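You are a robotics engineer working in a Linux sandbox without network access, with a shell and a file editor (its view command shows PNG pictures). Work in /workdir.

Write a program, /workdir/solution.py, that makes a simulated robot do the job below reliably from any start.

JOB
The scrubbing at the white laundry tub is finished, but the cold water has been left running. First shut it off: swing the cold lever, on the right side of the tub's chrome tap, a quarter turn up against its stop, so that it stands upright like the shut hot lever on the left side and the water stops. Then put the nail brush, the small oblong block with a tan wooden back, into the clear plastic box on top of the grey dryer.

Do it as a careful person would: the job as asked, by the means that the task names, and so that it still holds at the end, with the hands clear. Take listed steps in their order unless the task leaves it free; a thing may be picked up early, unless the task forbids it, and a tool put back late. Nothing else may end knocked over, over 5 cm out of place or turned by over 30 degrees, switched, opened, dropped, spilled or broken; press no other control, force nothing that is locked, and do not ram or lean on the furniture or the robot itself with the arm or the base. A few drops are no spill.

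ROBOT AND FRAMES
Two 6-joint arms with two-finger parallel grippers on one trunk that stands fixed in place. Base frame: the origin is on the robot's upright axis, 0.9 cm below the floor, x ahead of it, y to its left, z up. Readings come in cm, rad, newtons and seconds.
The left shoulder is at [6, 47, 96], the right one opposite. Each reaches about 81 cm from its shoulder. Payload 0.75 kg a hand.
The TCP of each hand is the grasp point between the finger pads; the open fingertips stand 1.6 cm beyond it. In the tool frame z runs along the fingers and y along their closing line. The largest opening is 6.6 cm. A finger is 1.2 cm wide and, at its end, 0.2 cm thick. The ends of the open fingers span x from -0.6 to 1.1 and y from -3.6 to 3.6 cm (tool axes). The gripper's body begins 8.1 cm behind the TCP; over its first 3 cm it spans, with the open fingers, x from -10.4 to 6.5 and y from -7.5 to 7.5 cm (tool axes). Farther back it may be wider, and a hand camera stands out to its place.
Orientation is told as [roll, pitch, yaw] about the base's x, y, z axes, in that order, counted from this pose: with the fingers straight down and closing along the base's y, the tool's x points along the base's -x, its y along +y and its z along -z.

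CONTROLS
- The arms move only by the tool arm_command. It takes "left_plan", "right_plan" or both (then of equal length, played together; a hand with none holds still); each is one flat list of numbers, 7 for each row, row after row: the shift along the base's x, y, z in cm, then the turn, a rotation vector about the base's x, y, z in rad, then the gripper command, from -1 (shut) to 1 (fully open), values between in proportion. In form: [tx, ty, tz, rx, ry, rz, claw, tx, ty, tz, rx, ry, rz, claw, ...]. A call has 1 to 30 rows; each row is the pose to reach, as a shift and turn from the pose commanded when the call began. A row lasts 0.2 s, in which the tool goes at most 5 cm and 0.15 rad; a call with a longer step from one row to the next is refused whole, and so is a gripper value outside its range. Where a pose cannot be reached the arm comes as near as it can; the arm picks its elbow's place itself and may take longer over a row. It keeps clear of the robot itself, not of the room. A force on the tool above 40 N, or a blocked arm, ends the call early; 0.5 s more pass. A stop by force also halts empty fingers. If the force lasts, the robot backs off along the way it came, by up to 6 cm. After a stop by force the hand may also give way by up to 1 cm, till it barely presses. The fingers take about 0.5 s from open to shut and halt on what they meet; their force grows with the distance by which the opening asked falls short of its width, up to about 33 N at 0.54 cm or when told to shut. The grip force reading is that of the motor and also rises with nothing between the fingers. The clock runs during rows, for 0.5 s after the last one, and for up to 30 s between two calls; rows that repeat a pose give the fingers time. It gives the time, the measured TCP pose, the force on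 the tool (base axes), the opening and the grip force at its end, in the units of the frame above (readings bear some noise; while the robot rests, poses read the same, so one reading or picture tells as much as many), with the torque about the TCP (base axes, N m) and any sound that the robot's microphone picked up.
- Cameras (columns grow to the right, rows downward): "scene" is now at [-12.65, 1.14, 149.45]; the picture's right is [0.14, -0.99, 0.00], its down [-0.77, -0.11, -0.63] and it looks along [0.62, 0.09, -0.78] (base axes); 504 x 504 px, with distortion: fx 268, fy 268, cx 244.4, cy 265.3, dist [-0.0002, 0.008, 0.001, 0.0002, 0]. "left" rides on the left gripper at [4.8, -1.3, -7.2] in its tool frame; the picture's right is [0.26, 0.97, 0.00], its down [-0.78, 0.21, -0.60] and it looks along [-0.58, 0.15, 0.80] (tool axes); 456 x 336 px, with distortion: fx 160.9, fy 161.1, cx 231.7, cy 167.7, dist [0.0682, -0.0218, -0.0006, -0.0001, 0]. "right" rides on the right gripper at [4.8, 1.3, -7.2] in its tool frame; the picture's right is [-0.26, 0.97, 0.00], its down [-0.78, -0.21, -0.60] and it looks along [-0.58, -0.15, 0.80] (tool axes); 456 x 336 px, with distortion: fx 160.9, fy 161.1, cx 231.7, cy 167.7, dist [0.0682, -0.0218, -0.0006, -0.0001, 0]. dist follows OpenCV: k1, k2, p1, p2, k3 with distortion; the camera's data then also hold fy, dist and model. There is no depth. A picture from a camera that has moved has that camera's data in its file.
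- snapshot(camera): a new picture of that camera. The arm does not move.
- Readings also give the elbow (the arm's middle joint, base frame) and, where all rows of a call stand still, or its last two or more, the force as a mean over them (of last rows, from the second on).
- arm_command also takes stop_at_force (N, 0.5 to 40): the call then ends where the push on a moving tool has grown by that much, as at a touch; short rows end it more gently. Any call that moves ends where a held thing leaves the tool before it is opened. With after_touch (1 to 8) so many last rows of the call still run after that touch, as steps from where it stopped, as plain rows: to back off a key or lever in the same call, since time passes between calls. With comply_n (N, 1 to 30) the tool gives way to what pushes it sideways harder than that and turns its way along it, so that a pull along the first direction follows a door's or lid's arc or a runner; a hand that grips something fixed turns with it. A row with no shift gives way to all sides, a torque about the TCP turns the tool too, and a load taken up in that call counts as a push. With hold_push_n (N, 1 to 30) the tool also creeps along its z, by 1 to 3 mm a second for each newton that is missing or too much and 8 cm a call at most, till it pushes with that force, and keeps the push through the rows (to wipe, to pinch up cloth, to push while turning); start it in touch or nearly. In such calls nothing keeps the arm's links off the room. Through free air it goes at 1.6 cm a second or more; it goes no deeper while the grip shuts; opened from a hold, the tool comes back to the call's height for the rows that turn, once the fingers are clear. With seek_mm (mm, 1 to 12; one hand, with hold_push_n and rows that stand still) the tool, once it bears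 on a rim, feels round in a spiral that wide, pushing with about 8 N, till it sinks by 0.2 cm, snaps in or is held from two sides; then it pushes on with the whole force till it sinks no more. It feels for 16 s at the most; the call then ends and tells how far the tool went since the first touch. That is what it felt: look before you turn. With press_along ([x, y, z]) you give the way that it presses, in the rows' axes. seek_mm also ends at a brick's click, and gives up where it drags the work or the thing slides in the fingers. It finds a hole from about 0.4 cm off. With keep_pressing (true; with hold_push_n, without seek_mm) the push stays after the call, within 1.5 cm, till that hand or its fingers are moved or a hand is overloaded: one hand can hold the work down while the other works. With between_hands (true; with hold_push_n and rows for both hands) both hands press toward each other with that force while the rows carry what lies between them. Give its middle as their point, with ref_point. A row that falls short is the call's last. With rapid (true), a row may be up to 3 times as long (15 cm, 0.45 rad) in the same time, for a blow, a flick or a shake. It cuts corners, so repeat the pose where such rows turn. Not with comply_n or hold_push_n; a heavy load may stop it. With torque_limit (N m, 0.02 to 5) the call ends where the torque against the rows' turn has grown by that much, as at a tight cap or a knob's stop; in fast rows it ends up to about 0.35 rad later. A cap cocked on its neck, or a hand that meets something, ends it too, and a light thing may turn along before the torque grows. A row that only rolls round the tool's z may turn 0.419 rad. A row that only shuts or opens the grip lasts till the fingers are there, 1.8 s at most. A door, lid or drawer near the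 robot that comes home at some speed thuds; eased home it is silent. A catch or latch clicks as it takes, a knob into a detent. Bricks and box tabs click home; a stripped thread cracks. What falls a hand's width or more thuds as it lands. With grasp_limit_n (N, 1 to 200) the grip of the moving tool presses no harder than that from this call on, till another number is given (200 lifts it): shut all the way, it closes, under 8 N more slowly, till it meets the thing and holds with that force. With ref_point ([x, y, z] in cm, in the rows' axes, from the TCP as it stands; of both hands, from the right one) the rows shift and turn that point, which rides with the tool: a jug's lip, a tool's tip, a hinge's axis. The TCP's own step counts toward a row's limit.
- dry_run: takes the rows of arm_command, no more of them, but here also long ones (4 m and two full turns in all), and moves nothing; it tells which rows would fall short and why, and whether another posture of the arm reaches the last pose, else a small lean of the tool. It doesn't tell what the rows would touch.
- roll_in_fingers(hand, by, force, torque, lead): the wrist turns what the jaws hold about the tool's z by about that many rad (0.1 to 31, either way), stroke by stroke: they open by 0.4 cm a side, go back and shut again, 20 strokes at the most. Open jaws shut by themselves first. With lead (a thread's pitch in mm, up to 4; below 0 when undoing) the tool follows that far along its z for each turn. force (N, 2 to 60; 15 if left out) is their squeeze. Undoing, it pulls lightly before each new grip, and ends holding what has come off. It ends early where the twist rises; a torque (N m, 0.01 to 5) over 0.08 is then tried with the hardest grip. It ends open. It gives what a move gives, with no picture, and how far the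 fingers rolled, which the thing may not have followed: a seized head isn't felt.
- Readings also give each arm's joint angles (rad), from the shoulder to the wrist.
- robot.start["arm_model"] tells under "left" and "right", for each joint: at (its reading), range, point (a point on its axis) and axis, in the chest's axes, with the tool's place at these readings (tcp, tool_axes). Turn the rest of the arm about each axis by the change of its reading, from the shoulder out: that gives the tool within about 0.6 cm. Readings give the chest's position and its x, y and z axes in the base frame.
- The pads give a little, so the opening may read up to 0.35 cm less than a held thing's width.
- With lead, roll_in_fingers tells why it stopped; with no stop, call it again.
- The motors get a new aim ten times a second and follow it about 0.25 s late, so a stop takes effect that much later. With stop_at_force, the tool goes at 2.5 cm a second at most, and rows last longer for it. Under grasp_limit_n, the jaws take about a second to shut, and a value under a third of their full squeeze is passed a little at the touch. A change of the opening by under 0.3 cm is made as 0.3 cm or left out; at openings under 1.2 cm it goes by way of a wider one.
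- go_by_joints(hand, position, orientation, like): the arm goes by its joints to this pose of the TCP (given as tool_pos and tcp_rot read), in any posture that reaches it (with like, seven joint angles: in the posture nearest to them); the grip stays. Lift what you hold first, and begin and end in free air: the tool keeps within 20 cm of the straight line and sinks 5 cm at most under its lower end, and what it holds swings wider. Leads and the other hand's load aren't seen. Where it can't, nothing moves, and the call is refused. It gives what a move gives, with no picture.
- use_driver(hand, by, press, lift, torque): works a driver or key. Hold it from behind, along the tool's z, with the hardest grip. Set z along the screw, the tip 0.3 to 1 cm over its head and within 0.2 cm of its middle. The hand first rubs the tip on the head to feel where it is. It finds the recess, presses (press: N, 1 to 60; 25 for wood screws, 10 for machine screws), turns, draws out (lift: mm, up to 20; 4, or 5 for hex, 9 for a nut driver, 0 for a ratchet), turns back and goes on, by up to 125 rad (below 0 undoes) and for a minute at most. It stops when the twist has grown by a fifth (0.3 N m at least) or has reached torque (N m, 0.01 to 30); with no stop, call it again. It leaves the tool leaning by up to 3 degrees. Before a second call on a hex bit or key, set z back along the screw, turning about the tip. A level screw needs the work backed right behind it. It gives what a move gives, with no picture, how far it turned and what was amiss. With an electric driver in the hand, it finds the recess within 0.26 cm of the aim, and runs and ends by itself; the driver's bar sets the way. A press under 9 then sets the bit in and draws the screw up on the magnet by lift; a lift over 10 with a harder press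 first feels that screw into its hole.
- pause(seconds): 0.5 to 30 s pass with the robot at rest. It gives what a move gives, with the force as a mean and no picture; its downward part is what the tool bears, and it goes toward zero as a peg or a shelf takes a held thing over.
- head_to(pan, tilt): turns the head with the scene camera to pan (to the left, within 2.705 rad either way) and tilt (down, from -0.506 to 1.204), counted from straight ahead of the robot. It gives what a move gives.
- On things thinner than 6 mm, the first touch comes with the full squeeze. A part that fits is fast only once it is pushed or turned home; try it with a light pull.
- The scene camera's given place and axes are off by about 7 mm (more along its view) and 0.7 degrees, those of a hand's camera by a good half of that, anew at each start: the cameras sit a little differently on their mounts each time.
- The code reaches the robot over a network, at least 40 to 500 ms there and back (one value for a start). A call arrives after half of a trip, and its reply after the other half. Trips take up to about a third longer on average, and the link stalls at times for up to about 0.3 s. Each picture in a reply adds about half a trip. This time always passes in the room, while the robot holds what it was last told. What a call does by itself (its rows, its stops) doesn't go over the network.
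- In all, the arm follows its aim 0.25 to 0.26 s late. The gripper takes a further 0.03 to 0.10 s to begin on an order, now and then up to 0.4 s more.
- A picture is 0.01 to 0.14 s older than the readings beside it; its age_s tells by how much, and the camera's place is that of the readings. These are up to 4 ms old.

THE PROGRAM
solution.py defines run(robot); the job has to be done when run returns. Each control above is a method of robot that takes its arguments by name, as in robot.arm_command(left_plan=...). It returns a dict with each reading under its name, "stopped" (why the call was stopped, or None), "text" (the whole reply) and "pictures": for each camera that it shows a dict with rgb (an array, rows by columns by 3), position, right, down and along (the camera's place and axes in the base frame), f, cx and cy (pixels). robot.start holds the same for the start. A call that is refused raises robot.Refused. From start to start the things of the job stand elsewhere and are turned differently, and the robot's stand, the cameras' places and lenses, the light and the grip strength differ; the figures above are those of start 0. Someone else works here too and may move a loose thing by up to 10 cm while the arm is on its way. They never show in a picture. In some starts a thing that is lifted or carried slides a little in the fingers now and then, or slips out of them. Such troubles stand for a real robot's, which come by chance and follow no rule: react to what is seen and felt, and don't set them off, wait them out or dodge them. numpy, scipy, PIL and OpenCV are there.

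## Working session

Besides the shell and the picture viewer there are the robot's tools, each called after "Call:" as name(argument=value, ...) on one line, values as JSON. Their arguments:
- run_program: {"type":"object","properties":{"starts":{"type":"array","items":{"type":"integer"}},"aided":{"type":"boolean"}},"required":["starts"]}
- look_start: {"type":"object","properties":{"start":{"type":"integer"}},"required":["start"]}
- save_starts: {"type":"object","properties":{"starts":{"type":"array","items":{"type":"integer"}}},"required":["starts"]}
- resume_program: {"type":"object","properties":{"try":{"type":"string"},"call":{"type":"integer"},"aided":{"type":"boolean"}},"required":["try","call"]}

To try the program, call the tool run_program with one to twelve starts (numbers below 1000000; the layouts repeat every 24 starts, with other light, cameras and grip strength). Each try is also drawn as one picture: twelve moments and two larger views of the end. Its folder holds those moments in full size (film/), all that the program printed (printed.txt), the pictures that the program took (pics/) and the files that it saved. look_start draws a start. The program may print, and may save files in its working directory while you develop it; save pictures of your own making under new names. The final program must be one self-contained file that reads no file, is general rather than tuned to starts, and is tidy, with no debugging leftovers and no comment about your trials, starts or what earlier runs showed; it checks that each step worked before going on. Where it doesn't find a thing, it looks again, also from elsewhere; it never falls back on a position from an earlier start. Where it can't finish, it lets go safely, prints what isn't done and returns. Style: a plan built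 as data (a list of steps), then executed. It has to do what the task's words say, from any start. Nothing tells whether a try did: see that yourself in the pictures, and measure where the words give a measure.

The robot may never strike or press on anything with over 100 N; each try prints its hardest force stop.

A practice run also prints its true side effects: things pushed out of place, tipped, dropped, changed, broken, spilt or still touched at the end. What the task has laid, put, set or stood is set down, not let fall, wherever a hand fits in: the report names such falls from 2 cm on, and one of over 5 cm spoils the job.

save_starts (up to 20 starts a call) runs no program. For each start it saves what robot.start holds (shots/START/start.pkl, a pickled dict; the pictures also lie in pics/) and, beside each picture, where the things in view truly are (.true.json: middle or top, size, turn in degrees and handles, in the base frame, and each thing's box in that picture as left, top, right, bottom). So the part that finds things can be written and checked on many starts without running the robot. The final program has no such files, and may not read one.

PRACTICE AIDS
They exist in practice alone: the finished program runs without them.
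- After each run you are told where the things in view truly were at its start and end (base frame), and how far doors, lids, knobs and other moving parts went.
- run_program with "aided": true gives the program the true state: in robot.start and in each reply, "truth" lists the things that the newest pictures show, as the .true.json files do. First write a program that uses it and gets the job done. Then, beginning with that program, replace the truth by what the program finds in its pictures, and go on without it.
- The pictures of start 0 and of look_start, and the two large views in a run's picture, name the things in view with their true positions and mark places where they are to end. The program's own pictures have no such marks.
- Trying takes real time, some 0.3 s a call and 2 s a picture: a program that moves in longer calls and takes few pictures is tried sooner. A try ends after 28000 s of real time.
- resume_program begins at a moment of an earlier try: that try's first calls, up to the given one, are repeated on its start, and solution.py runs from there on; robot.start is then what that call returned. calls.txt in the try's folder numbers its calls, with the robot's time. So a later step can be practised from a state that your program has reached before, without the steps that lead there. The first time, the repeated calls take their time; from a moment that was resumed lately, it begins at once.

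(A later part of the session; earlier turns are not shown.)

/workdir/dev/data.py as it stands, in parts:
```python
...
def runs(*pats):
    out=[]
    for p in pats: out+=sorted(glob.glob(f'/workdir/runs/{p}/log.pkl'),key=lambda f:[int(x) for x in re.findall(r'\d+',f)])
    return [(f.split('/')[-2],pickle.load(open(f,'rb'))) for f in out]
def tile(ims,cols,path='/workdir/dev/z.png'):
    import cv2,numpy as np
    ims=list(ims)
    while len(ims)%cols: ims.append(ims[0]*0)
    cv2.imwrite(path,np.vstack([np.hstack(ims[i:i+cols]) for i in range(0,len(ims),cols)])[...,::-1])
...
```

```bash
cd /workdir && cat src/p3.py src/p4.py
```

```text
# ---------------------------------------------------------------- arms

UPPER_ARM, FOREARM, HAND = 30.58, 30.0, 19.97
REACH = 59.2  # of the wrist from the shoulder
SHOULDER, ELBOW = 1, 2
STRETCHED = 0.95  # elbow bend under which joint friction reads almost like an overload
FULL_OPENING = 6.6


class Arm:
    """One arm. Its joints: yaw, shoulder (from upright), elbow (from straight), forearm roll, wrist bend, tool roll."""

    def __init__(self, job, side):
        self.job, self.side = job, side
        self.shoulder = np.array([6.0, 47.0 if side == "left" else -47.0, 96.0])
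        self.aim = None  # the commanded pose; unknown after a stop
        self.grip = 1.0
        self.mount = np.zeros(3)
        self.trim = np.zeros((2, 6))
        self.wanted = self.slack = None

    @property
    def pose(self):
        reading = self.job.reading
        return Pose(reading[self.side + "_tool_pos"], turn(*reading[self.side + "_tcp_rot"]) @ FINGERS_DOWN)

    @property
    def opening(self):
        return self.job.reading[self.side + "_opening"]

    def look(self):
        return View(self.job.robot.snapshot(camera=self.side)["pictures"][self.side], self.pose, self.mount)

    def bearing(self, point):
        return np.arctan2(point[1] - self.shoulder[1], point[0] - self.shoulder[0])

    def wrist(self, pose):
        return pose.p - HAND * pose.R[..., 2] - self.shoulder

    def in_reach(self, pose):
        """The pose, drawn level toward the shoulder if it is too far."""
        wrist = self.wrist(pose)
        excess = np.hypot(*wrist[:2]) - np.sqrt(REACH ** 2 - wrist[2] ** 2)
        return pose.shifted(-max(excess, 0) * unit(wrist * [1, 1, 0]))

    def joints(self, pose):
        x, y, z = self.wrist(pose).T
        elbow = np.arccos(np.clip((x * x + y * y + z * z - UPPER_ARM ** 2 - FOREARM ** 2) / (2 * UPPER_ARM * FOREARM), -1, 0.95))
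        shoulder = np.arctan2(np.hypot(x, y), z) - np.arctan2(FOREARM * np.sin(elbow), UPPER_ARM + FOREARM * np.cos(elbow))
        yaw = np.arctan2(y, x)
        m = np.swapaxes(turn(0.0, shoulder + elbow, yaw), -1, -2) @ pose.R
        k = 1 if self.side == "left" else -1  # the left wrist works bent down, the right one bent up
        return np.stack([yaw, shoulder, elbow, np.arctan2(k * m[..., 1, 2], k * m[..., 0, 2]),
                         k * np.arccos(m[..., 2, 2]), np.arctan2(k * m[..., 2, 1], -k * m[..., 2, 0])], -1)

    def pose_at(self, q):
        upper, fore = turn(0.0, q[SHOULDER], q[0]), turn(0.0, q[SHOULDER] + q[ELBOW], q[0])
        hand = fore @ Rotation.from_euler("ZYZ", q[3:]).as_matrix()
        return Pose(self.shoulder + UPPER_ARM * upper[:, 2] + FOREARM * fore[:, 2] + HAND * hand[:, 2], hand)

    def play(self, q):
        """Where the soft joints come to rest beside their command: when rising (row 0) and falling (row 1)."""
        lever = np.hypot(*self.wrist(self.pose_at(q))[:2])
        return self.trim + [[-0.004, 0.004, -0.004, -0.005, -0.003, -0.002], [0.003, 0.00095 * lever, 0.015, 0.005, 0.006, 0.002]]

    def swing(self, pose):
        """Go through free air by the joints. This also makes the commanded pose known."""
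        angles = self.joints(pose) + [0, -0.196, 0.196, 0, 0, 0]
        like = np.insert(angles * ([-1, 1, 1, -1, 1, -1] if self.side == "left" else 1), 2, 0)
        orientation = Rotation.from_matrix(pose.R @ FINGERS_DOWN).as_euler("xyz")
        reply = self.job.robot.go_by_joints(hand=self.side, position=pose.p.tolist(), orientation=orientation.tolist(), like=like.tolist())
        self.aim = pose
        if not self.job.note(reply):
            raise Failed(reply["stopped"])

    def take_stock(self):
        """Take the place where the arm stands as the beginning of the next path."""
        if self.aim is None:
            q = self.joints(self.pose)
            self.swing(self.pose_at(q - [0.65, 0.35] @ self.play(q)))
        self.wanted = self.joints(self.pose)
        self.slack = self.wanted - self.joints(self.aim)

    def send(self, aims, **options):
        """Command these poses one after the other; False if the arm was stopped."""
        rows = [row for a, b in zip([self.aim] + aims, aims) for row in a.line_to(b, 4.8, 0.145)]
        for first in range(0, len(rows), 30):
            part = rows[first:first + 30]
            plan = np.ravel([[*(row.p - self.aim.p), *self.aim.turn_to(row), self.grip] for row in part])
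            reply = self.job.robot.arm_command(**{self.side + "_plan": plan.tolist()}, **options)
            self.aim = part[-1]
            if not self.job.note(reply):
                return False
        return True

    def follow(self, path, in_turns=False):
        """Go on along a path of poses, leading each joint by its play; False if the arm was stopped."""
        aims = []
        for pose in path:
            q = self.joints(pose)
            change, play = q - self.wanted, self.play(q)
            moving = abs(change) > 0.003
            self.slack = np.where(moving, np.where(change > 0, *play), self.slack)
            if in_turns and q[ELBOW] < STRETCHED and change[SHOULDER] * change[ELBOW] < 0:
                # Shoulder and elbow go one by one, the one that lifts the hand first, so that their frictions don't add up.
                lifts, lowers = (SHOULDER, ELBOW) if change[SHOULDER] < 0 else (ELBOW, SHOULDER)
                halfway = q - self.slack
                halfway[lowers] = self.wanted[lowers] - play[:, lowers] @ [0.25, 0.75]
                wrist = self.shoulder + self.wrist(self.pose_at(halfway))
                self.slack[lifts] = play[:, lifts] @ [0.8, 0.2]
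                aims += [Pose(wrist + HAND * pose.R[:, 2], pose.R)] * 3 + [self.pose_at(q - self.slack)] * 2
            aims.append(self.pose_at(q - self.slack))
            self.wanted = np.where(moving, q, self.wanted)
        return self.send(aims + aims[-1:])

    def move(self, goal, step=3.0, free=True):
        """Go straight to a pose. A move that ends `free` of contact refines the joints' play."""
        goal = self.in_reach(goal)
        for _ in range(4):
            self.take_stock()
            start, end = self.wanted, self.joints(goal)
            stretched = min(start[ELBOW], end[ELBOW]) < STRETCHED
            stations = [self.pose, goal]
            if np.linalg.norm(self.pose.turn_to(goal)) > 1:
                stations.insert(1, Pose((self.pose.p + goal.p) / 2, self.pose_at((start + end) / 2).R))
            path = [pose for a, b in zip(stations, stations[1:]) for pose in a.line_to(b, step, 0.1)]
            path = [pose for a, b in zip([self.pose] + path, path)
                    for pose in (a.line_to(b, 0.9, 0.04) if self.joints(b)[ELBOW] < STRETCHED else [b])]
            if self.follow(path, in_turns=True):
                if free and not stretched:
                    miss = (self.joints(self.pose) - end) * (abs(end - start) > 0.02)
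                    way = (self.slack > self.play(end).mean(0)).astype(int), np.arange(6)
                    self.trim[way] = np.clip(self.trim[way] + 0.6 * miss, -0.02, 0.02)
                return
            if not stretched or "force" not in self.job.reading["stopped"]:
                break
        raise Failed(self.job.reading["stopped"])

    def set_fingers(self, opening, **options):
        self.take_stock()
        self.grip = float(np.clip(2 * opening / FULL_OPENING - 1, -1, 1))
        self.send([self.aim] * 4, **options)


# ---------------------------------------------------------------- choosing the grip and the placing

PAD = np.array([0.3, 0.0, 0.7])  # where the pads bear, in the tool frame
CARRY_HEIGHT = BOX_HEIGHT + 2.5  # of the brush's lowest corner
Placing = namedtuple("Placing", "value tool clearance fall")


def grip_in_block(tilt, slide, lie):
    """The tool's pose in the frame of the brush's block, leaning back by `tilt`."""
    hand = turn(pitch=-tilt) @ FINGERS_DOWN
    return Pose([slide, 0, lie.pad_height - BLOCK_MIDDLE] - hand @ PAD, hand)


def hand_clearance(tool, opening):
    """The distance between the left hand and the box's rim, for tool poses in the box's frame."""
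    x, y, z = np.moveaxis(tool.inverse().points(RIM), -1, 0)
    back = 1.6 - z
    fingers = np.max([0.9 * (abs(y) - opening / 2 - 0.1 - 0.45 * back), x - 0.86 - 0.27 * back, -x - 0.11 - 0.36 * back, -back], 0)
    camera = np.sqrt((x - 5.3) ** 2 + (y + 1.4) ** 2 + np.maximum(z + 7.9, 0) ** 2) - 1.4
    body = np.max([z + 8.1, abs(y) - 6.5, x - 3, -x - 10.4], 0)
    return np.min([fingers, camera, body], 0).min(-1)


def awkwardness(arm, tool):
    """A cost for poses near full stretch, a straight wrist or the end of a joint's range."""
    forearm, bend, roll = arm.joints(tool).T[3:]
    reach = np.linalg.norm(arm.wrist(tool), axis=-1)
    excess = [2 * (reach - REACH + 0.7), 10 * (0.28 - bend * np.cos(forearm)), 10 * (bend - 1.9), 10 * (abs(roll) - 2.6)]
    return 0.25 * (np.maximum(excess, 0) ** 3).sum(0) + 0.03 * np.maximum(reach - 54, 0) ** 2


def plan_placing(arm, box, grip):
    """The best tool pose (in the box's frame) for letting go of a block held with `grip`."""
    def judge(rows):
        attitude = turn(*rows[:, 3:].T)
        lowest = Pose(R=attitude).points(BLOCK)[..., 2].min(1)
        block = Pose(np.c_[rows[:, :2], BOX_FLOOR + abs(rows[:, 2]) - lowest], attitude)
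        tool = block @ grip
        walls = ([6.6, 4.6] - abs(block.points(BLOCK)[..., :2])).min((1, 2))
        rim = hand_clearance(tool, 4.6)
        fall = block.p[:, 2] - BLOCK_MIDDLE - BOX_FLOOR
        cost = np.exp(1 - walls / 0.7) + np.exp(0.5 - rim / 0.5) + 0.45 * fall ** 2 + 0.2 * fall
        return Placing(-cost - awkwardness(arm, box @ tool), tool, np.minimum(walls, rim), fall)

    ends = [yaw for yaw in (0.0, np.pi) if np.cos(box.yaw + yaw - arm.bearing(box.p)) > -0.3]
    rows = [climb(lambda rows: judge(rows).value, [0, 0, 0, 0, 0, yaw], [1, 0.6, 0.3, 0.2, 0.2, 0.2], 20)[0] for yaw in ends]
    value, tool, clearance, fall = judge(np.array(rows))
    i = value.argmax()
    return Placing(value[i], Pose(tool.p[i], tool.R[i]), clearance[i], fall[i])


def plan_grip(arm, box, brush):
    """The half turns (0 or pi), tilt and slide of the grip that suits both the picking and the placing."""
    options = []
    for tilt, slide in ((0, 0), (0.2, 0), (0.35, 0), (0.5, 0), (0.35, -0.8), (0.5, -0.8)):
        grip = grip_in_block(tilt, slide, ON_BRISTLES)
        value = plan_placing(arm, box, grip).value - 0.5 * tilt ** 2 - 0.3 * abs(slide)
        for end in (0.0, np.pi):
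            tool = Pose([*brush.p[:2], box.p[2] + BLOCK_MIDDLE], turn(yaw=brush.yaw + end)) @ grip
            way = tool @ Pose(np.outer([0, -4, -8, -15], UP))
            rim = hand_clearance(box.inverse() @ way, FULL_OPENING).min()
            twist = 1 - np.cos(brush.yaw + end - arm.bearing(brush.p))
            options.append((value - np.exp(1 - rim / 0.7) - awkwardness(arm, way).max() - 0.3 * twist, end, tilt, slide))
    return max(options)[1:]
```

```bash
cd /workdir && cat src/p5.py src/dev_tail.py; cat dev/mk.sh dev/data.py dev/lv.sh dev/ed.py
```

```text
# ---------------------------------------------------------------- the job's state

PARK = {"left": Pose([22, 66, 113], turn(yaw=0.6) @ FINGERS_DOWN),
        "right": Pose([46, -58, 106], turn(0, -1.4, 0.3) @ FINGERS_DOWN)}
HEAD_POSES = [(0.0, 0.72), (0.25, 0.8), (-0.1, 0.62)]
SEEN_ROOM, SEEN_BOX, SEEN_BRUSH = 0.5, 0.65, 0.33  # the least qualities of a fit that count as found
TIP = np.array([-0.11, 0.0, 1.6])  # upper corner of the shut fingertips, in the tool frame
GRIP_FORCE = 15.0


class Job:
    """The robot and what is known so far."""

    def __init__(self, robot):
        self.robot, self.reading = robot, robot.start
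        self.left, self.right = Arm(self, "left"), Arm(self, "right")
        self.head_poses = itertools.cycle(HEAD_POSES)
        self.room = self.box = self.brush = None  # as the head camera sees them
        self.hub = self.hub_skew = None  # in the right arm's readings
        self.box_shift = self.box_skew = None  # from the head camera's box to the left arm's readings
        self.choice = None  # end, tilt and slide of the grip
        self.lie = self.held = self.picked_at = None
        self.placing = None
        self.times_at_stop = 0

    def note(self, reply):
        """Keep the readings of a reply; False if the call was stopped, which resets both arms' commands."""
        self.reading = reply
        if reply["stopped"]:
            self.left.aim = self.right.aim = None
        return not reply["stopped"]

    def look(self):
        return View(self.robot.snapshot(camera="scene")["pictures"]["scene"])

    def turn_head(self):
        pan, tilt = next(self.head_poses)
        self.note(self.robot.head_to(pan=pan, tilt=tilt))

    def survey(self):
        """Yield head pictures in which the room is found: first as the head stands, then from its other poses."""
        for _ in HEAD_POSES:
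            view = self.look()
            room, quality = find_room(view)
            if quality > SEEN_ROOM:
                self.room = room
                yield view
            self.turn_head()

    @property
    def holding(self):
        return self.left.grip == -1 and self.left.opening > 1.2

    @property
    def grip(self):
        """The tool's pose in the frame of the held brush's block."""
        block = self.held @ Pose(R=turn(-self.lie.roll)) @ Pose((BLOCK_MIDDLE - self.lie.wood_height) * UP)
        return Pose(block.p * [1, 0, 1], block.R).inverse()

    def at_box(self, tool):
        """The left arm's reading for a true tool pose in the box's frame."""
        box = level(np.r_[self.box.p, self.box.yaw] + self.box_shift)
        return unskewed(box @ tool, self.box_skew)


def unskewed(tool, skew):
    return Pose(tool.p, skew.T @ tool.R)


# ---------------------------------------------------------------- steps: the lever

def get_ready(job):
    for arm in (job.left, job.right):
        arm.swing(PARK[arm.side])
        arm.mount = arm.mount + find_mount(arm.look(), arm.opening)
    job.turn_head()


def locate_tub(job):
    if next(job.survey(), None) is None:
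        raise Failed("the tub is not to be seen")


def tip_at(hub, tip, pitch=-1.33, yaw=0.5):
    """The right hand, almost level and coming from the right, with its fingertip at `tip` in the hub's frame."""
    hand = hub.R @ turn(0, pitch, yaw) @ FINGERS_DOWN
    return Pose(hub.point(tip) - hand @ TIP, hand)


def measure_hub(job):
    arm, hub, sights, miss = job.right, job.room, [], np.inf
    for tip in ((-10, -13, 4), (-4, -12, 3), (-3, -6, 3), (-6, -5, 5), (-9, -4, 2.5)):
        arm.move(tip_at(hub, tip))
        if arm.grip > -1:
            arm.set_fingers(0)
        view = arm.look()
        cap = find_cap(view, hub.p)
        if cap is not None:
            sights.append((view, cap))
            place, job.hub_skew, miss = cross_sights(sights, job.room.p)
            hub = Pose(place, hub.R)
        elif not sights and tip[0] > -10:
            break
    if len(sights) < 3 or miss > 6:
        raise Failed("the blue cap of the cold lever is not found")
    job.hub = hub


def lift_lever(job):
    """Carry the lever from below through most of its quarter turn, on top of the shut fingers."""
    arm, hub = job.right, job.hub
    last_yaw = min(0.5, arm.bearing(hub.p) - hub.yaw + 0.27)  # a straighter hand saves reach

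    def station(x, z):
        part = (x + 5) / 4
        return tip_at(hub, (x, 2.0 - 0.5 * part, z), -1.33 - 0.15 * part, 0.5 + (last_yaw - 0.5) * part)

    arm.move(tip_at(hub, (-11, -3, 0)))
    arm.move(tip_at(hub, (-10, 0.7, -1.9)))
    arm.move(station(-5.1, -1.8), step=1.0, free=False)
    last, lead = arm.pose_at(arm.wanted), np.array([0, 0, 0.7])
    for x, z in ((-4.7, 0.6), (-4.1, 2.3), (-3.2, 3.6), (-2.1, 4.4), (-1.0, 4.7)):
        for _ in range(4):
            goal = station(x, z).shifted(hub.R @ lead)
            if not arm.follow(last.line_to(goal, 0.4, 0.02)):
                arm.take_stock()
                last = arm.pose
                continue
            lag = hub.R.T @ (station(x, z).point(TIP) - arm.pose.point(TIP))
            last, lead = goal, np.clip(lead + 0.7 * lag, [0, -2.5, -0.5], [0, 0.5, 4.0])
            if lag[2] < 1.0:
                break
        else:
            raise Failed("the cold lever does not give way")


def press_lever_home(job):
    """Creep forward till the lever's stop halts the hand twice at the same place."""
    arm, hub, halted = job.right, job.hub, -np.inf
    for _ in range(12):
        x, y, _ = hub.inverse().point(arm.pose.point(TIP))
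        if x > 2.4 or y > 4.2:
            return
        creep = hub.R @ [0.06, -0.06 if y > 1.8 else 0, 0]
        if not arm.send([arm.aim.shifted(creep * row) for row in range(1, 9)]):
            x = hub.inverse().point(arm.pose.point(TIP))[0]
            if x < halted + 0.15:
                job.times_at_stop += 1
                return
            halted = x
            arm.take_stock()


def swing_lever(job):
    lift_lever(job)
    press_lever_home(job)


def back_off_tap(job):
    arm, hub = job.right, job.hub or job.room
    x, y, z = hub.inverse().point(arm.pose.point(TIP))
    if x > -9 and y > -2:
        way_out = (-5, -3, 0) if z > 3 else (-10 - x, -3, -0.3 * (z > -1))
        arm.move(arm.pose.shifted(hub.R @ way_out), step=1.5, free=False)


def check_lever(job):
    arm = job.right
    back_off_tap(job)
    arm.move(tip_at(job.hub, (-4, -14, 6.5)))
    arm.set_fingers(FULL_OPENING)
    view = arm.look()
    lean = lever_lean(view, view.apparent(job.hub, job.hub_skew))
    arm.swing(PARK["right"])
    if job.times_at_stop < (1 if lean < np.radians(7) else 2):
        raise Failed("the cold lever does not stand upright against its stop")
    if water_runs(job.look(), job.room):
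        raise Failed("the water still runs")


def leave_tap(job):
    back_off_tap(job)
    job.right.move(tip_at(job.hub or job.room, (-13, -12, 6)))
    job.right.swing(PARK["right"])
    job.turn_head()


# ---------------------------------------------------------------- steps: the brush

def dryer_views(job):
    """Yield pictures of the dryer's top: the head's, then one by the left hand from above."""
    yield from job.survey()
    job.left.swing(job.room @ Pose([-45, 65, 24], FINGERS_DOWN))
    view = job.left.look()
    job.left.swing(PARK["left"])
    yield view


def in_box(box, brush):
    return (abs(box.inverse().point(brush.p)[:2]) < [5.0, 4.2]).all()


def locate_things(job):
    for view in dryer_views(job):
        job.box, box_quality = find_on_dryer(view, job.room, box_fit, 0.0, 2.0)
        job.brush, brush_quality = find_on_dryer(view, job.room, brush_fit, ON_BRISTLES.wood_height, 1.5)
        if box_quality > SEEN_BOX and brush_quality > SEEN_BRUSH:
            return
    raise Failed("the box or the brush is not to be seen on the dryer")


def measure_box(job):
    """Look into the box with the empty hand, held as it will be for the placing."""
    arm = job.left
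    job.choice = plan_grip(arm, job.box, job.brush)
    tool = plan_placing(arm, job.box, grip_in_block(*job.choice[1:], ON_BRISTLES)).tool
    job.box_shift, job.box_skew = np.zeros(4), np.eye(3)
    lookouts = [job.at_box(tool.shifted(up * UP) @ Pose(-back * UP)) for up, back in ((5, 16), (7, 9), (9, 3))]
    above = lookouts[0].shifted(6 * UP)
    arm.swing(above)
    views = []
    for lookout in lookouts:
        arm.move(lookout)
        views.append(arm.look())
    arm.move(above)
    job.box = box_now(job)
    guess = np.r_[job.box.p, job.box.yaw, 0, 0, 0]
    found, quality = measure(views, box_fit, guess, [1.6, 1.6, 1.0, 0.07, 0.05, 0.05, 0.05])
    if quality[:2].min() < 0.35:
        raise Failed("the box is not where it was seen")
    job.box_shift, job.box_skew = (found - guess)[:4], Rotation.from_rotvec(found[4:]).as_matrix()


def box_now(job):
    """The box as the head sees it now, perhaps partly hidden: the known pose, unless it has clearly been moved."""
    view = job.look()
    box, quality = find_on_dryer(view, job.room, box_fit, 0.0, 2.0)
    staying = box_fit(view, Pose(job.box.p[None], job.box.R[None]), 1.2)[0]
    if quality < max(staying + 0.2, 0.5):
        return job.box
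    return box if np.cos(box.yaw - job.box.yaw) > 0 else box @ Pose(R=turn(yaw=np.pi))


def pick_brush(job):
    """Close in on the brush along the fingers, measuring it on the way, and grip it across its width."""
    arm, (end, tilt, slide) = job.left, job.choice
    dryer = job.box.p[2] + job.box_shift[2]
    doubt = [1.6, 1.6, 0.6, 0.07, 0.05, 0.05, 0.05]
    guesses = {lie: np.r_[job.brush.p[:2], dryer + lie.wood_height, job.brush.yaw + end, 0, 0, 0]
               for lie in (ON_BRISTLES, ON_SIDE, ON_BACK)}
    lie, found, views = ON_BRISTLES, guesses[ON_BRISTLES], []

    def tool(back):
        block = level(found).shifted((BLOCK_MIDDLE - lie.wood_height) * UP)
        return unskewed(block @ grip_in_block(tilt, slide, lie) @ Pose(-back * UP), Rotation.from_rotvec(found[4:]).as_matrix())

    arm.swing(tool(15).shifted(4 * UP))
    for back in (15, 8.5, 4.5, 0):
        arm.move(tool(back), step=2.0 if back else 1.0, free=back > 0)
        views.append(arm.look())
        fits = {way: measure(views, brush_fit, guesses[way], doubt, way.roll) for way in (guesses if len(views) < 4 else [lie])}
        lie = max(fits, key=lambda way: fits[way][1].mean() - 0.03 * (fits[way][0][2] - guesses[way][2]) ** 2 - 0.01 * way.roll)
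        found, quality = fits[lie]
        if quality.min() < 0.25 or quality[0] < 0.4:
            raise Failed("the brush is not where it was seen")
    if arm.pose.distance(tool(0)) > 0.5:
        arm.move(tool(0), step=0.5, free=False)
    arm.set_fingers(0, grasp_limit_n=GRIP_FORCE)
    job.lie, job.picked_at = lie, level(found).shifted(-lie.wood_height * UP)
    job.held = grip_in_block(tilt, slide, lie).inverse() @ Pose((lie.wood_height - BLOCK_MIDDLE) * UP, turn(lie.roll))
    if not 1.2 < arm.opening < 4.3:
        raise Failed("the fingers did not close on the brush")


def check_hold(job):
    """See how the brush sits in the fingers; True if that has changed."""
    if not job.holding:
        raise Failed("the brush slipped out of the fingers")
    before = job.held
    held, quality = find_in_hand(job.left.look(), before)
    if quality > 0.2:
        job.held = held
    return job.held.distance(before) > 0.5 or np.linalg.norm(job.held.turn_to(before)) > 0.12


def raised(job, tool, floor, height):
    """The tool pose moved up or down till the held brush's lowest corner is `height` over the floor."""
    return tool.shifted((floor + height - (tool @ job.grip.inverse()).points(BLOCK)[:, 2].min()) * UP)


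def lift_brush(job):
    for _ in range(3):
        job.left.move(raised(job, job.left.pose, job.picked_at.p[2], CARRY_HEIGHT + 0.5), step=1.5)
        if not check_hold(job):
            return


def lower_into_box(job):
    """Carry the brush over the box and down into it; begin anew from above if it or the box has shifted."""
    arm = job.left
    for _ in range(5):
        placing = plan_placing(arm, level(np.r_[job.box.p, job.box.yaw] + job.box_shift), job.grip)
        if placing.clearance < -0.3 or placing.fall > 2.6 or placing.value < -12:
            raise Failed("the brush cannot be set down in the box as it is held")
        for height, step in ((CARRY_HEIGHT, 2.0), (3.5, 1.0)):
            arm.move(job.at_box(raised(job, placing.tool, 0.0, height)), step, free=height > BOX_HEIGHT)
            slid, before, job.box = check_hold(job), job.box, box_now(job)
            if slid or job.box is not before:
                break
        else:
            arm.move(job.at_box(placing.tool), step=0.6, free=False)
            return
        arm.move(raised(job, arm.pose, job.picked_at.p[2], CARRY_HEIGHT + 0.5), step=1.5, free=False)
    raise Failed("the brush or the box keeps shifting")


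def let_go(job):
    arm = job.left
    arm.set_fingers(max(arm.opening, 3.5) + 1.1)
    leave_dryer(job)


def put_back(job):
    """Lay the held brush on a free spot of the dryer. If it hangs aslant, it is laid over on its lower end."""
    arm, floor = job.left, job.picked_at.p[2]
    block = arm.pose @ job.grip.inverse()
    if block.points(BLOCK)[:, 2].min() < floor + 1:
        return
    spots = job.room.points(grid(np.arange(-44, -24, 2.0), np.arange(54, 70, 2.0), [DRYER_TOP]))
    spot = max(spots, key=lambda p: min(np.linalg.norm(p - job.box.p), 20) - 0.2 * np.linalg.norm(p - job.picked_at.p))
    arm.move(raised(job, arm.pose, floor, CARRY_HEIGHT + 0.5), step=1.5, free=False)
    hands = [Pose(spot, job.picked_at.R @ turn(pitch=-tilt) @ FINGERS_DOWN) for tilt in np.linspace(-0.25, 0.55, 17)]
    tool = min(hands, key=lambda hand: abs((hand @ job.grip.inverse()).R[2, 0]))
    arm.move(raised(job, tool, floor, CARRY_HEIGHT + 0.5), step=2.0)
    tool = raised(job, tool, floor, -0.2)
    arm.move(tool, step=1.0, free=False)
    block = tool @ job.grip.inverse()
    corner = min(block.points(BLOCK), key=lambda point: point[2])
    rising = block.R[:, 0] * np.sign(block.R[2, 0])
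    spin = unit(np.cross(UP, rising)) * np.arcsin(rising[2])
    pad = tool.point(PAD) - corner
    arm.set_fingers(0, grasp_limit_n=4.0)
    arm.take_stock()
    arm.follow([tool.shifted(Rotation.from_rotvec(t * spin).apply(pad) - pad) for t in np.linspace(0, 1, 14)])


def leave_dryer(job):
    """Let go of what the left hand holds, on the dryer, and take the hand up and away."""
    arm = job.left
    if job.holding:
        put_back(job)
    if arm.grip == -1 and arm.opening > 1.2:
        arm.set_fingers(arm.opening + 1.1)
    height = arm.pose.p[2] - job.room.p[2] - DRYER_TOP
    if height < 12:
        arm.move(arm.pose.shifted((13 - height) * UP), step=1.5, free=False)
    if height < 18:
        arm.move(arm.pose @ Pose(-8 * UP), free=False)
    arm.swing(PARK["left"])
    arm.set_fingers(FULL_OPENING)


def check_brush(job):
    locate_things(job)
    if not in_box(job.box, job.brush):
        raise Failed("the brush does not lie in the box")


# ---------------------------------------------------------------- the plan

Stage = namedtuple("Stage", "goal steps retreat tries")
PLAN = [
    Stage("bring the hands and the head into place", [get_ready], None, 2),
    Stage("shut off the cold water", [locate_tub, measure_hub, swing_lever, check_lever], leave_tap, 4),
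    Stage("put the nail brush into the box",
          [locate_things, measure_box, pick_brush, lift_brush, lower_into_box, let_go, check_brush], leave_dryer, 7),
]


def attempt(job, steps):
    try:
        for step in steps:
            step(job)
    except (Failed, job.robot.Refused) as trouble:
        print(f"{step.__name__}: {trouble}")
        return False
    return True


def carry_out(job, stage):
    for _ in range(stage.tries):
        if attempt(job, stage.steps):
            return True
        if stage.retreat and not any(attempt(job, [stage.retreat]) for _ in range(3)):
            break
    return False


def run(robot):
    job = Job(robot)
    for number, stage in enumerate(PLAN):
        if not carry_out(job, stage):
            print("Not done:", "; ".join(rest.goal for rest in PLAN[number:]))
            return
    print("Done: the cold water is off and the nail brush lies in the box.")


# ---- DEV WRAPPER
import pickle as _pk, traceback as _tb
np.set_printoptions(precision=2,suppress=True,linewidth=170)
_f=None
def say(*a): print(*a,file=_f,flush=True)
def _fmt(x):
    if isinstance(x,Pose): return f"<{x.p} {np.degrees(Rotation.from_matrix(x.R).as_euler('xyz')).round()}>"
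    if isinstance(x,tuple): return ' '.join(_fmt(y) for y in x)
    if isinstance(x,np.ndarray) and x.shape==(3,3): return str(np.degrees(Rotation.from_matrix(x).as_rotvec()))
    if isinstance(x,(float,np.floating)): return '%.2f'%x
    return str(x)
class _Robot:
    def __init__(s,r): s._r=r; s.start=r.start; s.Refused=r.Refused; s.log=[]; s.last=r.start; s.tag=''; s.truth={}
    def snapshot(s,camera):
        r=s._r.snapshot(camera=camera)
        for t in r.get('truth',[]) or []: s.truth[t['name']]=t
        s.log.append(dict(cam=camera,tag=s.tag,pic=r['pictures'][camera],truth=dict(s.truth),r={k:v for k,v in s.last.items() if k!='pictures'}))
        say('  snap',len(s.log)-1,camera); return r
    def __getattr__(s,n):
        def call(**k):
            r=s.last=getattr(s._r,n)(**k); h=k.get('hand','left' if 'left_plan' in k else 'right')
            say('  ',n[:3],h[0],len(k.get(h+'_plan',[]))//7,'t',r['clock'],np.array(r[h+'_tool_pos']),'F',r[h+'_wrist_force'],'op',r[h+'_opening'],'STOP '+r['stopped'][:90] if r['stopped'] else '')
            if h=='right' and _J and _J[0].hub is not None and s.tag in('lift_lever','press_lever_home'):
                say('    TIP',_J[0].hub.inverse().point(Pose(r['right_tool_pos'],turn(*r['right_tcp_rot'])@FINGERS_DOWN).point(TIP)))
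            return r
        return call
_J=[]
def _wrap(n,step):
    f=globals()[n]
    def g(*a,**k):
        if step: _J[:]=[a[0]]; a[0].robot.tag=n; say('STEP',n)
        try: r=f(*a,**k)
        except Failed as e: say('FAIL',n,e); raise
        if r is not None: say('=',n,_fmt(r))
        return r
    g.__name__=n; globals()[n]=g
for _n in 'find_room find_on_dryer find_mount measure cross_sights lever_lean water_runs find_in_hand plan_grip plan_placing'.split(): _wrap(_n,0)
for _n in set([f.__name__ for st in PLAN for f in st.steps]+'lift_lever press_lever_home put_back leave_tap leave_dryer'.split()): _wrap(_n,1)
PLAN=[st._replace(steps=[globals()[f.__name__] for f in st.steps],retreat=st.retreat and globals()[st.retreat.__name__]) for st in PLAN]
_move=Arm.move
def _m(s,goal,*a,**k):
    _move(s,goal,*a,**k); say('    err',s.pose.p-goal.p,'reach %.1f'%np.linalg.norm(s.wrist(goal)))
Arm.move=_m
_run=run
def run(robot):
    global _f
    _f=open('dbg.txt','w'); r=_Robot(robot)
    try: _run(r)
    except Exception: say(_tb.format_exc()); raise
    finally: _pk.dump(r.log,open('log.pkl','wb'))
cd /workdir; cat src/p[1-8].py > dev/sol.py; cat dev/sol.py src/dev_tail.py > solution.py; python3 -c "import solution"
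import pickle,glob,re,sys
sys.path.insert(0,'/workdir/dev')
def runs(*pats):
    out=[]
    for p in pats: out+=sorted(glob.glob(f'/workdir/runs/{p}/log.pkl'),key=lambda f:[int(x) for x in re.findall(r'\d+',f)])
    return [(f.split('/')[-2],pickle.load(open(f,'rb'))) for f in out]
def tile(ims,cols,path='/workdir/dev/z.png'):
    import cv2,numpy as np
    ims=list(ims)
    while len(ims)%cols: ims.append(ims[0]*0)
    cv2.imwrite(path,np.vstack([np.hstack(ims[i:i+cols]) for i in range(0,len(ims),cols)])[...,::-1])
def tool(l,h='left'):
    from sol import Pose,turn,FINGERS_DOWN
    return Pose(l['r'][h+'_tool_pos'],turn(*l['r'][h+'_tcp_rot'])@FINGERS_DOWN)
def draw(v,body,pose,sc=1,im=None,col=(0,255,0)):
    import cv2,numpy as np
    from sol import Pose
    if im is None: im=cv2.resize(np.clip(v.rgb*1.3,0,255).astype(np.uint8),None,fx=sc,fy=sc,interpolation=cv2.INTER_CUBIC)
    for u in v.outline(body,Pose(pose.p[None],pose.R[None]))[0][0]: cv2.circle(im,tuple(np.round((u+.5)*sc-.5).astype(int)),1,col,-1)
    return im
# condensed lever log
awk '/STEP lift_lever/{p=1} /STEP locate|STEP leave_tap/{p=0} p' runs/$1/dbg.txt | python3 -c "
import sys,re
out=[];F=''
for l in sys.stdin:
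    l=l.strip()
    if l.startswith(('arm','go_')): m=re.search(r'F \[(.*?)\]',l); F=('J' if l[0]=='g' else '')+','.join(str(round(float(x))) for x in m[1].split(','))+('!'+re.search(r'at (\d+) N',l)[1] if 'passed' in l else '')
    elif l.startswith('TIP'): out.append('(%s)%s'%(','.join('%.1f'%float(x) for x in re.findall(r'-?\d+\.\d*',l)),F))
    elif l.startswith(('STEP lift','FAIL check','= lever','= water')): out.append(('\n' if 'lift' in l else '')+l[:22])
    elif l.startswith('STEP press'): out.append('||')
print(' '.join(out))"
def sub(path,*pairs):
    path='/workdir/src/'+path; s=open(path).read()
    for a,b in zip(pairs[::2],pairs[1::2]):
        assert s.count(a)==1,(s.count(a),a)
        s=s.replace(a,b)
    open(path,'w').write(s)
```

```bash
cd /workdir && for s in 26 30 34 28; do echo == $s; sh dev/lv.sh 014_start$s | head -3; done; cat dev/collect.py | head -150
```

```text
== 26

STEP lift_lever (-11.1,-3.1,-0.4)17,-5,-7 (-10.3,0.8,-2.5)-2,0,5 (-5.2,1.5,-2.3)-26,0,3 (-4.8,1.5,-0.3)4,-3,-15 (-4.1,1.4,1.1)9,-6,-19 (-4.1,1.6,0.9)31,-7,-25 (-4.2,1.9,0.7)-7,1,0!40 (-4.2,1.9,0.8)J5,0,1 (-4.3,1.9,0.8)-7,1,0!40 (-4.3,1.9,0.8)J4,0,1 
STEP lift_lever (-11.0,-3.1,-0.2)18,-5,-7 (-10.1,0.8,-2.4)-10,1,5 (-4.8,1.9,-1.4)-20,1,4 (-4.5,2.0,1.1)13,-2,-11 (-4.0,1.7,1.4)-5,-3,-12 (-3.1,1.6,2.5)1,-4,-15 (-3.1,1.6,2.5)8,-5,-19 (-3.0,1.6,2.5)10,-3,-21 (-3.1,1.6,2.5)22,-5,-24 
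== 30

STEP lift_lever (-10.8,-2.6,0.2)5,-1,4 (-9.9,0.7,-2.0)-16,-2,5 (-5.3,1.8,-2.7)-26,-4,4 (-5.0,1.6,-2.6)3,-4,-20 (-5.0,1.7,-2.7)2,1,1!40 (-5.0,1.7,-2.7)J-2,-1,0 (-5.1,1.6,-2.2)-2,-1,0!40 (-5.2,1.6,-2.3)J5,0,0 (-4.8,1.5,-1.1)11,-4,-25 
STEP lift_lever (-11.0,-3.1,-0.1)20,0,-8 (-10.0,0.6,-1.7)-16,-2,5 (-5.1,2.1,-1.7)-21,-2,5 (-4.9,2.2,-0.7)-2,-1,-14 (-4.9,2.2,-0.7)6,-2,-17 (-4.9,1.9,-0.5)26,3,-23 (-5.0,1.9,-0.5)-1,0,0!40 (-5.0,1.9,-0.5)J4,-1,0 
== 34

STEP lift_lever (-10.9,-3.2,0.2)16,-2,-8 (-9.8,0.8,-2.0)-15,-3,4 (-5.2,1.8,-2.5)-21,-4,5 (-4.8,1.8,-0.3)3,-2,-15 (-4.2,1.8,1.7)1,-3,-16 (-3.2,1.8,3.6)-2,-4,-14 (-2.3,2.1,5.1)-15,-2,2 (-1.3,2.2,5.8)-22,0,5 || (-0.8,2.2,5.9)-24,2,5 (-0.4,2.2,6.1)-24,4,3 (0.0,2.2,6.2)-24,4,4 (0.4,2.2,6.3)-25,6,4 (0.8,2.2,6.4)-26,6,5 (1.1,2.3,6.4)-33,8,6 (1.2,2.5,6.2)-30,-1,6!60 (1.1,2.5,6.2)J2,-1,-1 (1.3,2.8,6.7)-29,-1,2 (1.5,3.0,6.6)-39,0,4 (1.5,3.3,6.7)6,1,2!40 (1.5,3.3,6.7)J-2,0,0 (1.6,3.4,7.0)-31,-2,3 (1.9,3.9,7.1)3,2,0!40 (1.9,3.9,7.1)J-5,-1,2 = lever_lean 0.04 FAIL check_lever the c 
STEP lift_lever (-10.9,-3.0,0.3)16,-1,-7 (-10.0,0.6,-1.7)-14,-3,6 (-5.2,2.1,-1.9)-17,-3,4 (-4.7,2.2,1.4)0,-1,-9 (-4.1,2.2,2.7)-1,2,-8 (-3.1,1.3,3.4)-16,0,4 (-2.0,1.2,4.2)-17,-3,6 (-0.9,1.9,4.6)-17,-3,5 || (-0.6,2.0,4.8)-17,-2,3 (-0.1,1.5,4.8)-20,-2,3 (0.4,1.4,4.8)-20,-2,3 (0.6,1.6,4.8)-39,-5,5 (0.7,1.9,4.8)9,2,-1!55 (0.7,1.9,4.8)J-3,-2,0 (0.8,2.0,5.1)-24,-1,4 (0.9,2.2,5.1)4,0,-1!40 (0.9,2.2,5.1)J-7,-1,2 (1.0,2.3,5.4)-34,-4,4 (1.1,2.4,5.4)3,0,1!40 = lever_lean 0.04 = water_runs False
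== 28

STEP lift_lever (-11.2,-3.1,-0.1)3,0,6 (-10.0,0.7,-1.8)-12,-6,4 (-5.2,2.0,-2.3)-19,-5,4 (-4.8,2.0,-0.3)-6,-2,-14 (-4.3,1.8,1.7)1,2,-13 (-3.3,1.8,3.5)-1,-1,-13 (-2.1,1.8,5.1)-19,-6,2 (-1.1,1.9,5.7)-22,-5,5 || (-0.9,1.9,5.8)-23,-4,4 (-0.5,1.9,6.0)-23,-2,3 (-0.2,1.9,6.1)-23,0,4 (0.2,1.9,6.2)-24,-1,3 (0.5,1.9,6.2)-24,3,6 (0.8,1.9,6.3)-26,3,4 (1.1,1.9,6.3)-32,2,4 (1.1,2.1,6.2)-22,-3,5!55 (1.1,2.2,6.1)J-10,-4,1 (1.1,2.3,6.3)-29,-7,3 (1.3,2.6,6.4)5,2,0!40 (1.2,2.7,6.3)J-5,0,2 (1.3,2.7,6.6)-31,-7,4 (1.4,3.0,6.6)10,4,-2!40 = lever_lean 0.04 = water_runs False
import sys; sys.path.insert(0,'/workdir/dev')
from plan import *
from cap import *
def run(robot):
    G=Rig(robot)
    try: job(robot,G)
    finally: G.save()
def blue2(c,near,rad):
    f=cv2.GaussianBlur(c.rgb.astype(np.float32),(0,0),.7); f=f/(f.reshape(-1,3).mean(0)/f.mean())
    vv,uu=np.indices(f.shape[:2])
    b=(f[...,2]-1.3*f[...,0])*(np.hypot(uu-near[0],vv-near[1])<rad)
    v,u=np.unravel_index(cv2.GaussianBlur(b,(0,0),1.2).argmax(),b.shape)
    n,lab=cv2.connectedComponents((b>.3*b[v,u]).astype(np.uint8)); m=lab==lab[v,u]; vv,uu=np.nonzero(m); w=b[m]
    return np.array([uu@w,vv@w])/w.sum(),b[v,u],m.sum()
def job(robot,G):
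    Lf=Arm(G,'left'); A=Arm(G,'right')
    Lf.jump([22,66,113],Rm([0,0,.6])); A.jump([46,-58,106],Rm([0,-1.4,.3]))
    robot.head_to(pan=0.0,tilt=0.72)
    G.snap('scene','room'); G.snap('right','fingers'); mt=mount(G.log[-1],'right'); G.snap('left','fingers')
    t=G.truth['cold tap']; P=np.array(t['pivot']); yaw=np.arcsin(t['axis'][0]); Y=Rz(yaw)
    R=Y@Rm([0,-1.33,.5]); TIP=np.array([-.11,0,1.6]); C0=C=P+Y@[0,-3.2,0]
    def pose(off,R=R): return (C+Y@off-R@TIP,R)
    A.grip=-1; V=[]
    for off in [(-10,-13,4),(-3,-12,3),(-3,-6,3),(-6,-5,5),(-9,-4,2.5)]:
        A.move(*pose(off)); w=G.snap('right','tap'); l=G.log[-1]
        c=toolcam(l['pic'],l['r'],'right'); uv,pk,ar=blue2(c,w.proj(C),50); c.pos+=mt; p,Rr=A.pose
        if pk>15: V.append((p,Rr@c.pos,Rr@c.ray(uv)))
        def res(x):
            D=Rot.from_rotvec(x[3:]).as_matrix(); return np.array([np.cross(x[:3]-p-D@o,D@d) for p,o,d in V])
        x=least_squares(lambda x:np.r_[res(x).ravel()/.1,x[3:]/.05,(x[:3]-C0)/1.5],np.r_[C,0,0,0]).x; C=x[:3]
        G.say('CAP',pk,ar,Y.T@(C-P),np.degrees(x[3:]),np.linalg.norm(res(x),axis=1))
    y=2.0
    A.move(*pose((-11,-3,0)));
    A.move(*pose((-10,.7,-2.0)))
    A.move(*pose((-5.0,y,-2.0)),step=1,learn=False)
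    def at(a):
        f=1-a/1.6; r=5.2-.5*f; d=.6-1.0*f
        return pose([-r*np.sin(a)-d*np.cos(a),y,r*np.cos(a)-d*np.sin(a)],Y@Rm([0,-1.33-.15*f,.5]))
    def tell(pic):
        if pic: G.snap('right','swing')
        d=Y.T@(A.pose[0]+A.pose[1]@TIP-C)
        G.say('TIP',d,'F',G.r['right_wrist_force'],'true',G.truth['cold tap']['now'] if pic else '')
    angs=np.radians(np.linspace(90,0,21)); tell(0)
    for k in range(4):
        ok=A.follow([(at(a)[0]+Y@[0,-.5*np.cos(a),1.0*np.sin(a)],at(a)[1]) for a in angs[1+5*k:6+5*k]],learn=False); tell(k==3)
        if not ok: break
    for k in range(6 if ok else 0):
        ok=A.send([(A.aim[0]+Y@[.4,-.25,-.1],A.aim[1])]*2); tell(1)
        if not ok: break
    A.send([(A.aim[0]+Y@[-2*k,-1.5*k,0],A.aim[1]) for k in(1,2,3)])
    A.jump(*pose((-6,-10,5.5))); A.fingers(1); G.snap('right','after')
    A.move(*pose((-4,-13,5))); G.snap('right','after')
    A.jump([46,-58,106],Rm([0,-1.4,.3])); G.snap('scene','after')
    def box():
        t=G.truth['food tub']; return np.array([*t['centre'][:2],t['foot_top_z'][0]]),np.radians(t['yaw']+90)
    v,x,p,Rp,info=plan(*box()); G.say(x,info)
    gp,gR=grip_pose(x[6],x[7]); up=np.array([0,0,1.])
    def grasp():
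        t=G.truth['nail brush']; c=np.array(t['centre']); y=np.radians(t['yaw']); h=np.arctan2(*(c-SH('left'))[1::-1])
        if np.cos(y-h)<0: y+=np.pi
        return c+Rz(y)@gp[0]-.2*up,Rz(y)@gR[0]
    for tries in range(3):
        g,Rg=grasp(); Lf.jump(g-15*Rg[:,2],Rg); G.snap('left','brush')
        for h in (8,4):
            Lf.move(g-h*Rg[:,2],Rg); G.snap('left','brush')
            if np.linalg.norm(grasp()[0]-g)>.5: break
        else: break
        Lf.move(g-15*Rg[:,2],Rg)
    Lf.move(g,Rg,step=1); G.snap('left','atbrush')
    Lf.fingers(-1); G.snap('left','held')
    if Lf.move(g+9*up,Rg,step=2) and Lf.opening>2:
        G.snap('scene','lifted')
        v,x,p,Rp,info=plan(*box(),(gp,gR)); back=SH('left')-p; back[2]=0; back/=np.linalg.norm(back); side=np.cross(back,up)
        for off in (12*back+4*side,6*back+3*side,0):
            v,x,p,Rp,info=plan(*box(),(gp,gR))
            ok=Lf.move(p+(8.5-info['drop'])*up+off,Rp,step=2.5); G.snap('left','overbox')
            if not ok: break
        G.snap('scene','overbox')
        if ok:
            v,x,p,Rp,info=plan(*box(),(gp,gR)); G.say(x,info); Lf.move(p+(8.5-info['drop'])*up,Rp,step=2.5)
            Lf.move(p,Rp,step=1); G.snap('left','inbox')
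            Lf.fingers((Lf.opening+1.1)/3.3-1); G.snap('left','released')
            Lf.move(p+9*up,Rp,step=1.5); G.snap('left','done')
    Lf.jump([22,66,113],Rm([0,0,.6])); G.snap('scene','done')
```

```bash
cd /workdir && ls runs/014_start30 runs/014_start30/film; awk '/STEP locate_things/{p=1} p' runs/014_start30/dbg.txt | head -90
```

```text
runs/014_start30:
calls.txt
dbg.txt
film
film.png
log.pkl
pics
printed.txt
solution.py

runs/014_start30/film:
00_0s.png
01_45s.png
02_88s.png
03_160s.png
04_260s.png
05_366s.png
06_476s.png
07_547s.png
08_646s.png
09_782s.png
10_900s.png
11_1037s.png
STEP locate_things
  snap 29 scene
= find_room <[ 79.85 -36.26  93.32] [0. 0. 1.]> 0.83
= find_on_dryer <[67.33 15.1  87.27] [  0.   0. 170.]> 1.02
= find_on_dryer <[44.03 16.69 89.77] [  0.   0. -13.]> 0.65
STEP measure_box
= plan_placing -4.07 <[0.35 0.37 5.35] [180.  36. -10.]> 0.93 2.34
= plan_placing -3.09 <[0.5  0.15 4.76] [180.  36.  -3.]> 0.68 1.74
= plan_placing -2.45 <[0.33 0.41 4.26] [-180.   37.   -6.]> 0.47 1.23
= plan_placing -2.16 <[0.48 0.62 3.85] [178.  39. -11.]> 0.27 0.82
= plan_placing -2.30 <[1.   0.41 3.96] [177.  34. -11.]> 0.50 1.11
= plan_placing -2.09 <[1.05 0.49 3.65] [-177.   34.   -1.]> 0.29 0.67
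= plan_grip 0.00 0.50 0
= plan_placing -2.16 <[0.48 0.62 3.85] [178.  39. -11.]> 0.27 0.82
   go_ l 0 t 275.4 [ 57.12  17.93 113.57] F [-21.9, 14.9, -13.5] op 6.6 
   arm l 30 t 282.0 [ 57.24  17.93 109.54] F [6.4, -2.5, 9.2] op 6.6 
   arm l 7 t 283.9 [ 57.13  17.8  108.37] F [6.9, -4.5, 8.1] op 6.6 
    err [-0.08  0.01 -0.19] reach 54.5
  snap 30 left
   arm l 30 t 290.6 [ 59.81  17.31 105.88] F [-20.2, 11.2, -5.4] op 6.6 
   arm l 19 t 294.9 [ 61.45  16.64 104.88] F [-4.1, 1.5, 3.1] op 6.6 
    err [ 0.06  0.26 -0.23] reach 56.6
  snap 31 left
   arm l 30 t 301.6 [ 64.22  15.61 102.07] F [-21.1, 12.0, -4.9] op 6.6 
   arm l 7 t 303.5 [ 65.    15.25 101.88] F [-14.4, 7.7, -1.3] op 6.6 
    err [ 0.04  0.07 -0.57] reach 58.9
  snap 32 left
   arm l 30 t 310.2 [ 62.69  16.04 104.35] F [16.8, -9.4, 8.7] op 6.6 
   arm l 30 t 316.7 [ 60.24  16.72 108.64] F [8.5, -5.7, 9.1] op 6.6 
   arm l 30 t 323.3 [ 58.52  17.42 111.74] F [6.5, -3.4, 6.9] op 6.6 
   arm l 14 t 326.7 [ 57.16  17.81 114.88] F [22.6, -13.9, 11.7] op 6.6 
    err [-0.05  0.02  0.32] reach 57.8
  snap 33 scene
= find_on_dryer <[66.92 15.4  87.27] [  0.   0. 165.]> 1.17
= measure [72.16 14.37 81.57  2.94  0.01  0.03 -0.01] [0.64 0.54 0.44]
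STEP pick_brush
   go_ l 0 t 330.2 [ 37.11  18.27 100.  ] F [10.1, -13.3, 2.9] op 6.6 
   arm l 3 t 331.4 [36.82 18.35 97.56] F [2.5, -1.8, 7.3] op 6.6 
    err [-0.14 -0.01  0.17] reach 39.0
  snap 34 left
= measure [44.91 17.87 85.97 -0.29 -0.    0.11  0.02] [0.64]
= measure [46.54 18.76 84.41 -0.31  0.01  0.11  0.02] [0.38]
= measure [44.88 18.2  85.1  -0.31  0.03  0.15  0.01] [0.62]
   arm l 4 t 333.5 [40.74 19.12 93.65] F [1.2, -3.9, 6.5] op 6.6 
    err [-0.19  0.06  0.06] reach 37.3
  snap 35 left
= measure [45.07 17.79 87.22 -0.31  0.01  0.04 -0.01] [0.66 0.62]
= measure [46.93 18.33 85.45 -0.37  0.04  0.05 -0.05] [0.38 0.35]
= measure [45.06 17.83 87.12 -0.34  0.04  0.05 -0.04] [0.65 0.61]
   arm l 3 t 335.9 [42.96 18.38 91.35] F [-11.3, 9.6, 0.3] op 6.6 
    err [ 0.01 -0.09  0.03] reach 39.2
  snap 36 left
= measure [45.18 17.99 87.53 -0.25 -0.01  0.02  0.04] [0.65 0.6  0.61]
= measure [46.54 18.71 86.16 -0.34  0.05  0.03 -0.01] [0.37 0.33 0.33]
= measure [45.19 17.98 87.5  -0.25 -0.01  0.02  0.04] [0.65 0.6  0.61]
   arm l 6 t 339.5 [45.25 17.95 87.8 ] F [-13.0, 10.2, 0.9] op 6.6 
    err [ 0.14 -0.05  0.11] reach 40.6
  snap 37 left
= measure [45.19 17.98 87.6  -0.24 -0.02  0.02  0.05] [0.65 0.6  0.61 0.54]
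   arm l 4 t 343.1 [45.36 17.98 87.85] F [-10.0, 9.0, 0.9] op 3.53 
STEP lift_brush
   arm l 8 t 345.3 [45.3  18.03 96.62] F [0.5, -0.2, -11.1] op 3.53 
    err [-0.06  0.05 -0.27] reach 43.7
  snap 38 left
= find_in_hand <[ 0.2  -0.03  0.12] [-180.  -29. -180.]> 0.67
STEP lower_into_box
= plan_placing -3.64 <[0.64 0.52 4.5 ] [180.  48.  -6.]> 0.12 1.43
   arm l 30 t 352.7 [64.89 15.57 94.77] F [-7.6, 4.5, -9.1] op 3.53 
   arm l 30 t 359.3 [68.16 15.08 94.51] F [-9.2, 4.2, -8.8] op 3.53 
   arm l 30 t 365.9 [70.33 14.74 94.36] F [-8.0, 5.6, -2.8] op 3.53 STOP stopped in row 29 (left hand): the force on the tool passed its limit at 40 N (the reading
   go_ l 0 t 366.7 [70.29 14.84 94.3 ] F [-28.6, 16.3, -5.0] op 3.53 
   arm l 13 t 369.8 [71.47 14.17 93.42] F [-10.0, 4.7, 2.8] op 3.53 
    err [ 0.04  0.18 -0.75] reach 59.3
  snap 39 left
= find_in_hand <[ 0.26 -0.03  0.52] [ 180.  -47. -178.]> 0.62
  snap 40 scene
= find_on_dryer <[69.7  14.95 87.27] [  0.   0. 162.]> 0.73
   arm l 30 t 375.4 [70.32 14.78 94.74] F [-5.5, 2.7, 0.0] op 3.53 STOP stopped in row 16 (left hand): the force on the tool passed its limit at 40 N (the reading
   go_ l 0 t 376.2 [70.25 14.93 94.41] F [-26.4, 15.1, -5.1] op 3.53 
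   arm l 7 t 378.2 [70.85 14.64 97.68] F [-5.6, 3.7, -10.6] op 3.53 
    err [-0.62  0.47  0.32] reach 60.1
= plan_placing -4.28 <[1.13 0.13 5.11] [-179.   54.   -0.]> 0.13 1.71
   arm l 18 t 382.4 [73.39 14.75 93.64] F [-9.5, 4.7, 5.2] op 3.53 
    err [-0.03  0.28 -0.  ] reach 59.2
  snap 41 left
= find_in_hand <[0.26 0.02 0.51] [-180.  -40. -180.]> 0.62
  snap 42 scene
= find_on_dryer <[69.83 14.8  87.27] [  0.   0. 166.]> 0.78
   arm l 11 t 386.8 [73.78 14.55 91.05] F [2.7, -0.9, 12.6] op 3.53 
    err [0.36 0.08 1.96] reach 58.7
```

```bash
cd /workdir/dev && cat > z.py <<'E'
from data import *; from sol import *
np.set_printoptions(precision=2,suppress=True,linewidth=170)
ims=[]
for name,L in runs('014_start30','014_start34'):
    idx=[i for i,l in enumerate(L) if l['tag']=='measure_box' and l['cam']=='left']
    print(name,idx)
    l=L[idx[0]]; print(l['truth']['food tub']); print(l['truth']['nail brush'])
    for i in idx[:3]: ims.append(L[i]['pic']['rgb'])
tile(ims,3)
E
python3 z.py
```

```text
014_start30 [30, 31, 32, 46, 47, 48, 56, 57, 58, 66, 67, 68, 76, 77, 78, 86, 87, 88, 96, 97, 98]
{'name': 'food tub', 'centre': [67.3, 16.6, 88.1], 'size': [11.0, 15.0, 6.0], 'yaw': -105.0, 'tilt': 0, 'foot_top_z': [85.1, 91.1]}
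{'name': 'nail brush', 'centre': [45.5, 18.5, 86.8], 'size': [9.5, 3.6, 3.4], 'yaw': 165.0, 'tilt': 0, 'foot_top_z': [85.1, 88.5]}
014_start34 [18, 19, 20, 24, 25, 26, 29, 30, 31, 35, 36, 37, 43, 44, 45, 48, 49, 50, 53, 54, 55]
{'name': 'food tub', 'centre': [70.1, 16.3, 88.1], 'size': [11.0, 15.0, 6.0], 'yaw': -175.0, 'tilt': 0, 'foot_top_z': [85.1, 91.1]}
{'name': 'nail brush', 'centre': [38.8, 22.3, 86.8], 'size': [9.5, 3.6, 3.4], 'yaw': 52.0, 'tilt': 0, 'foot_top_z': [85.1, 88.5]}
```

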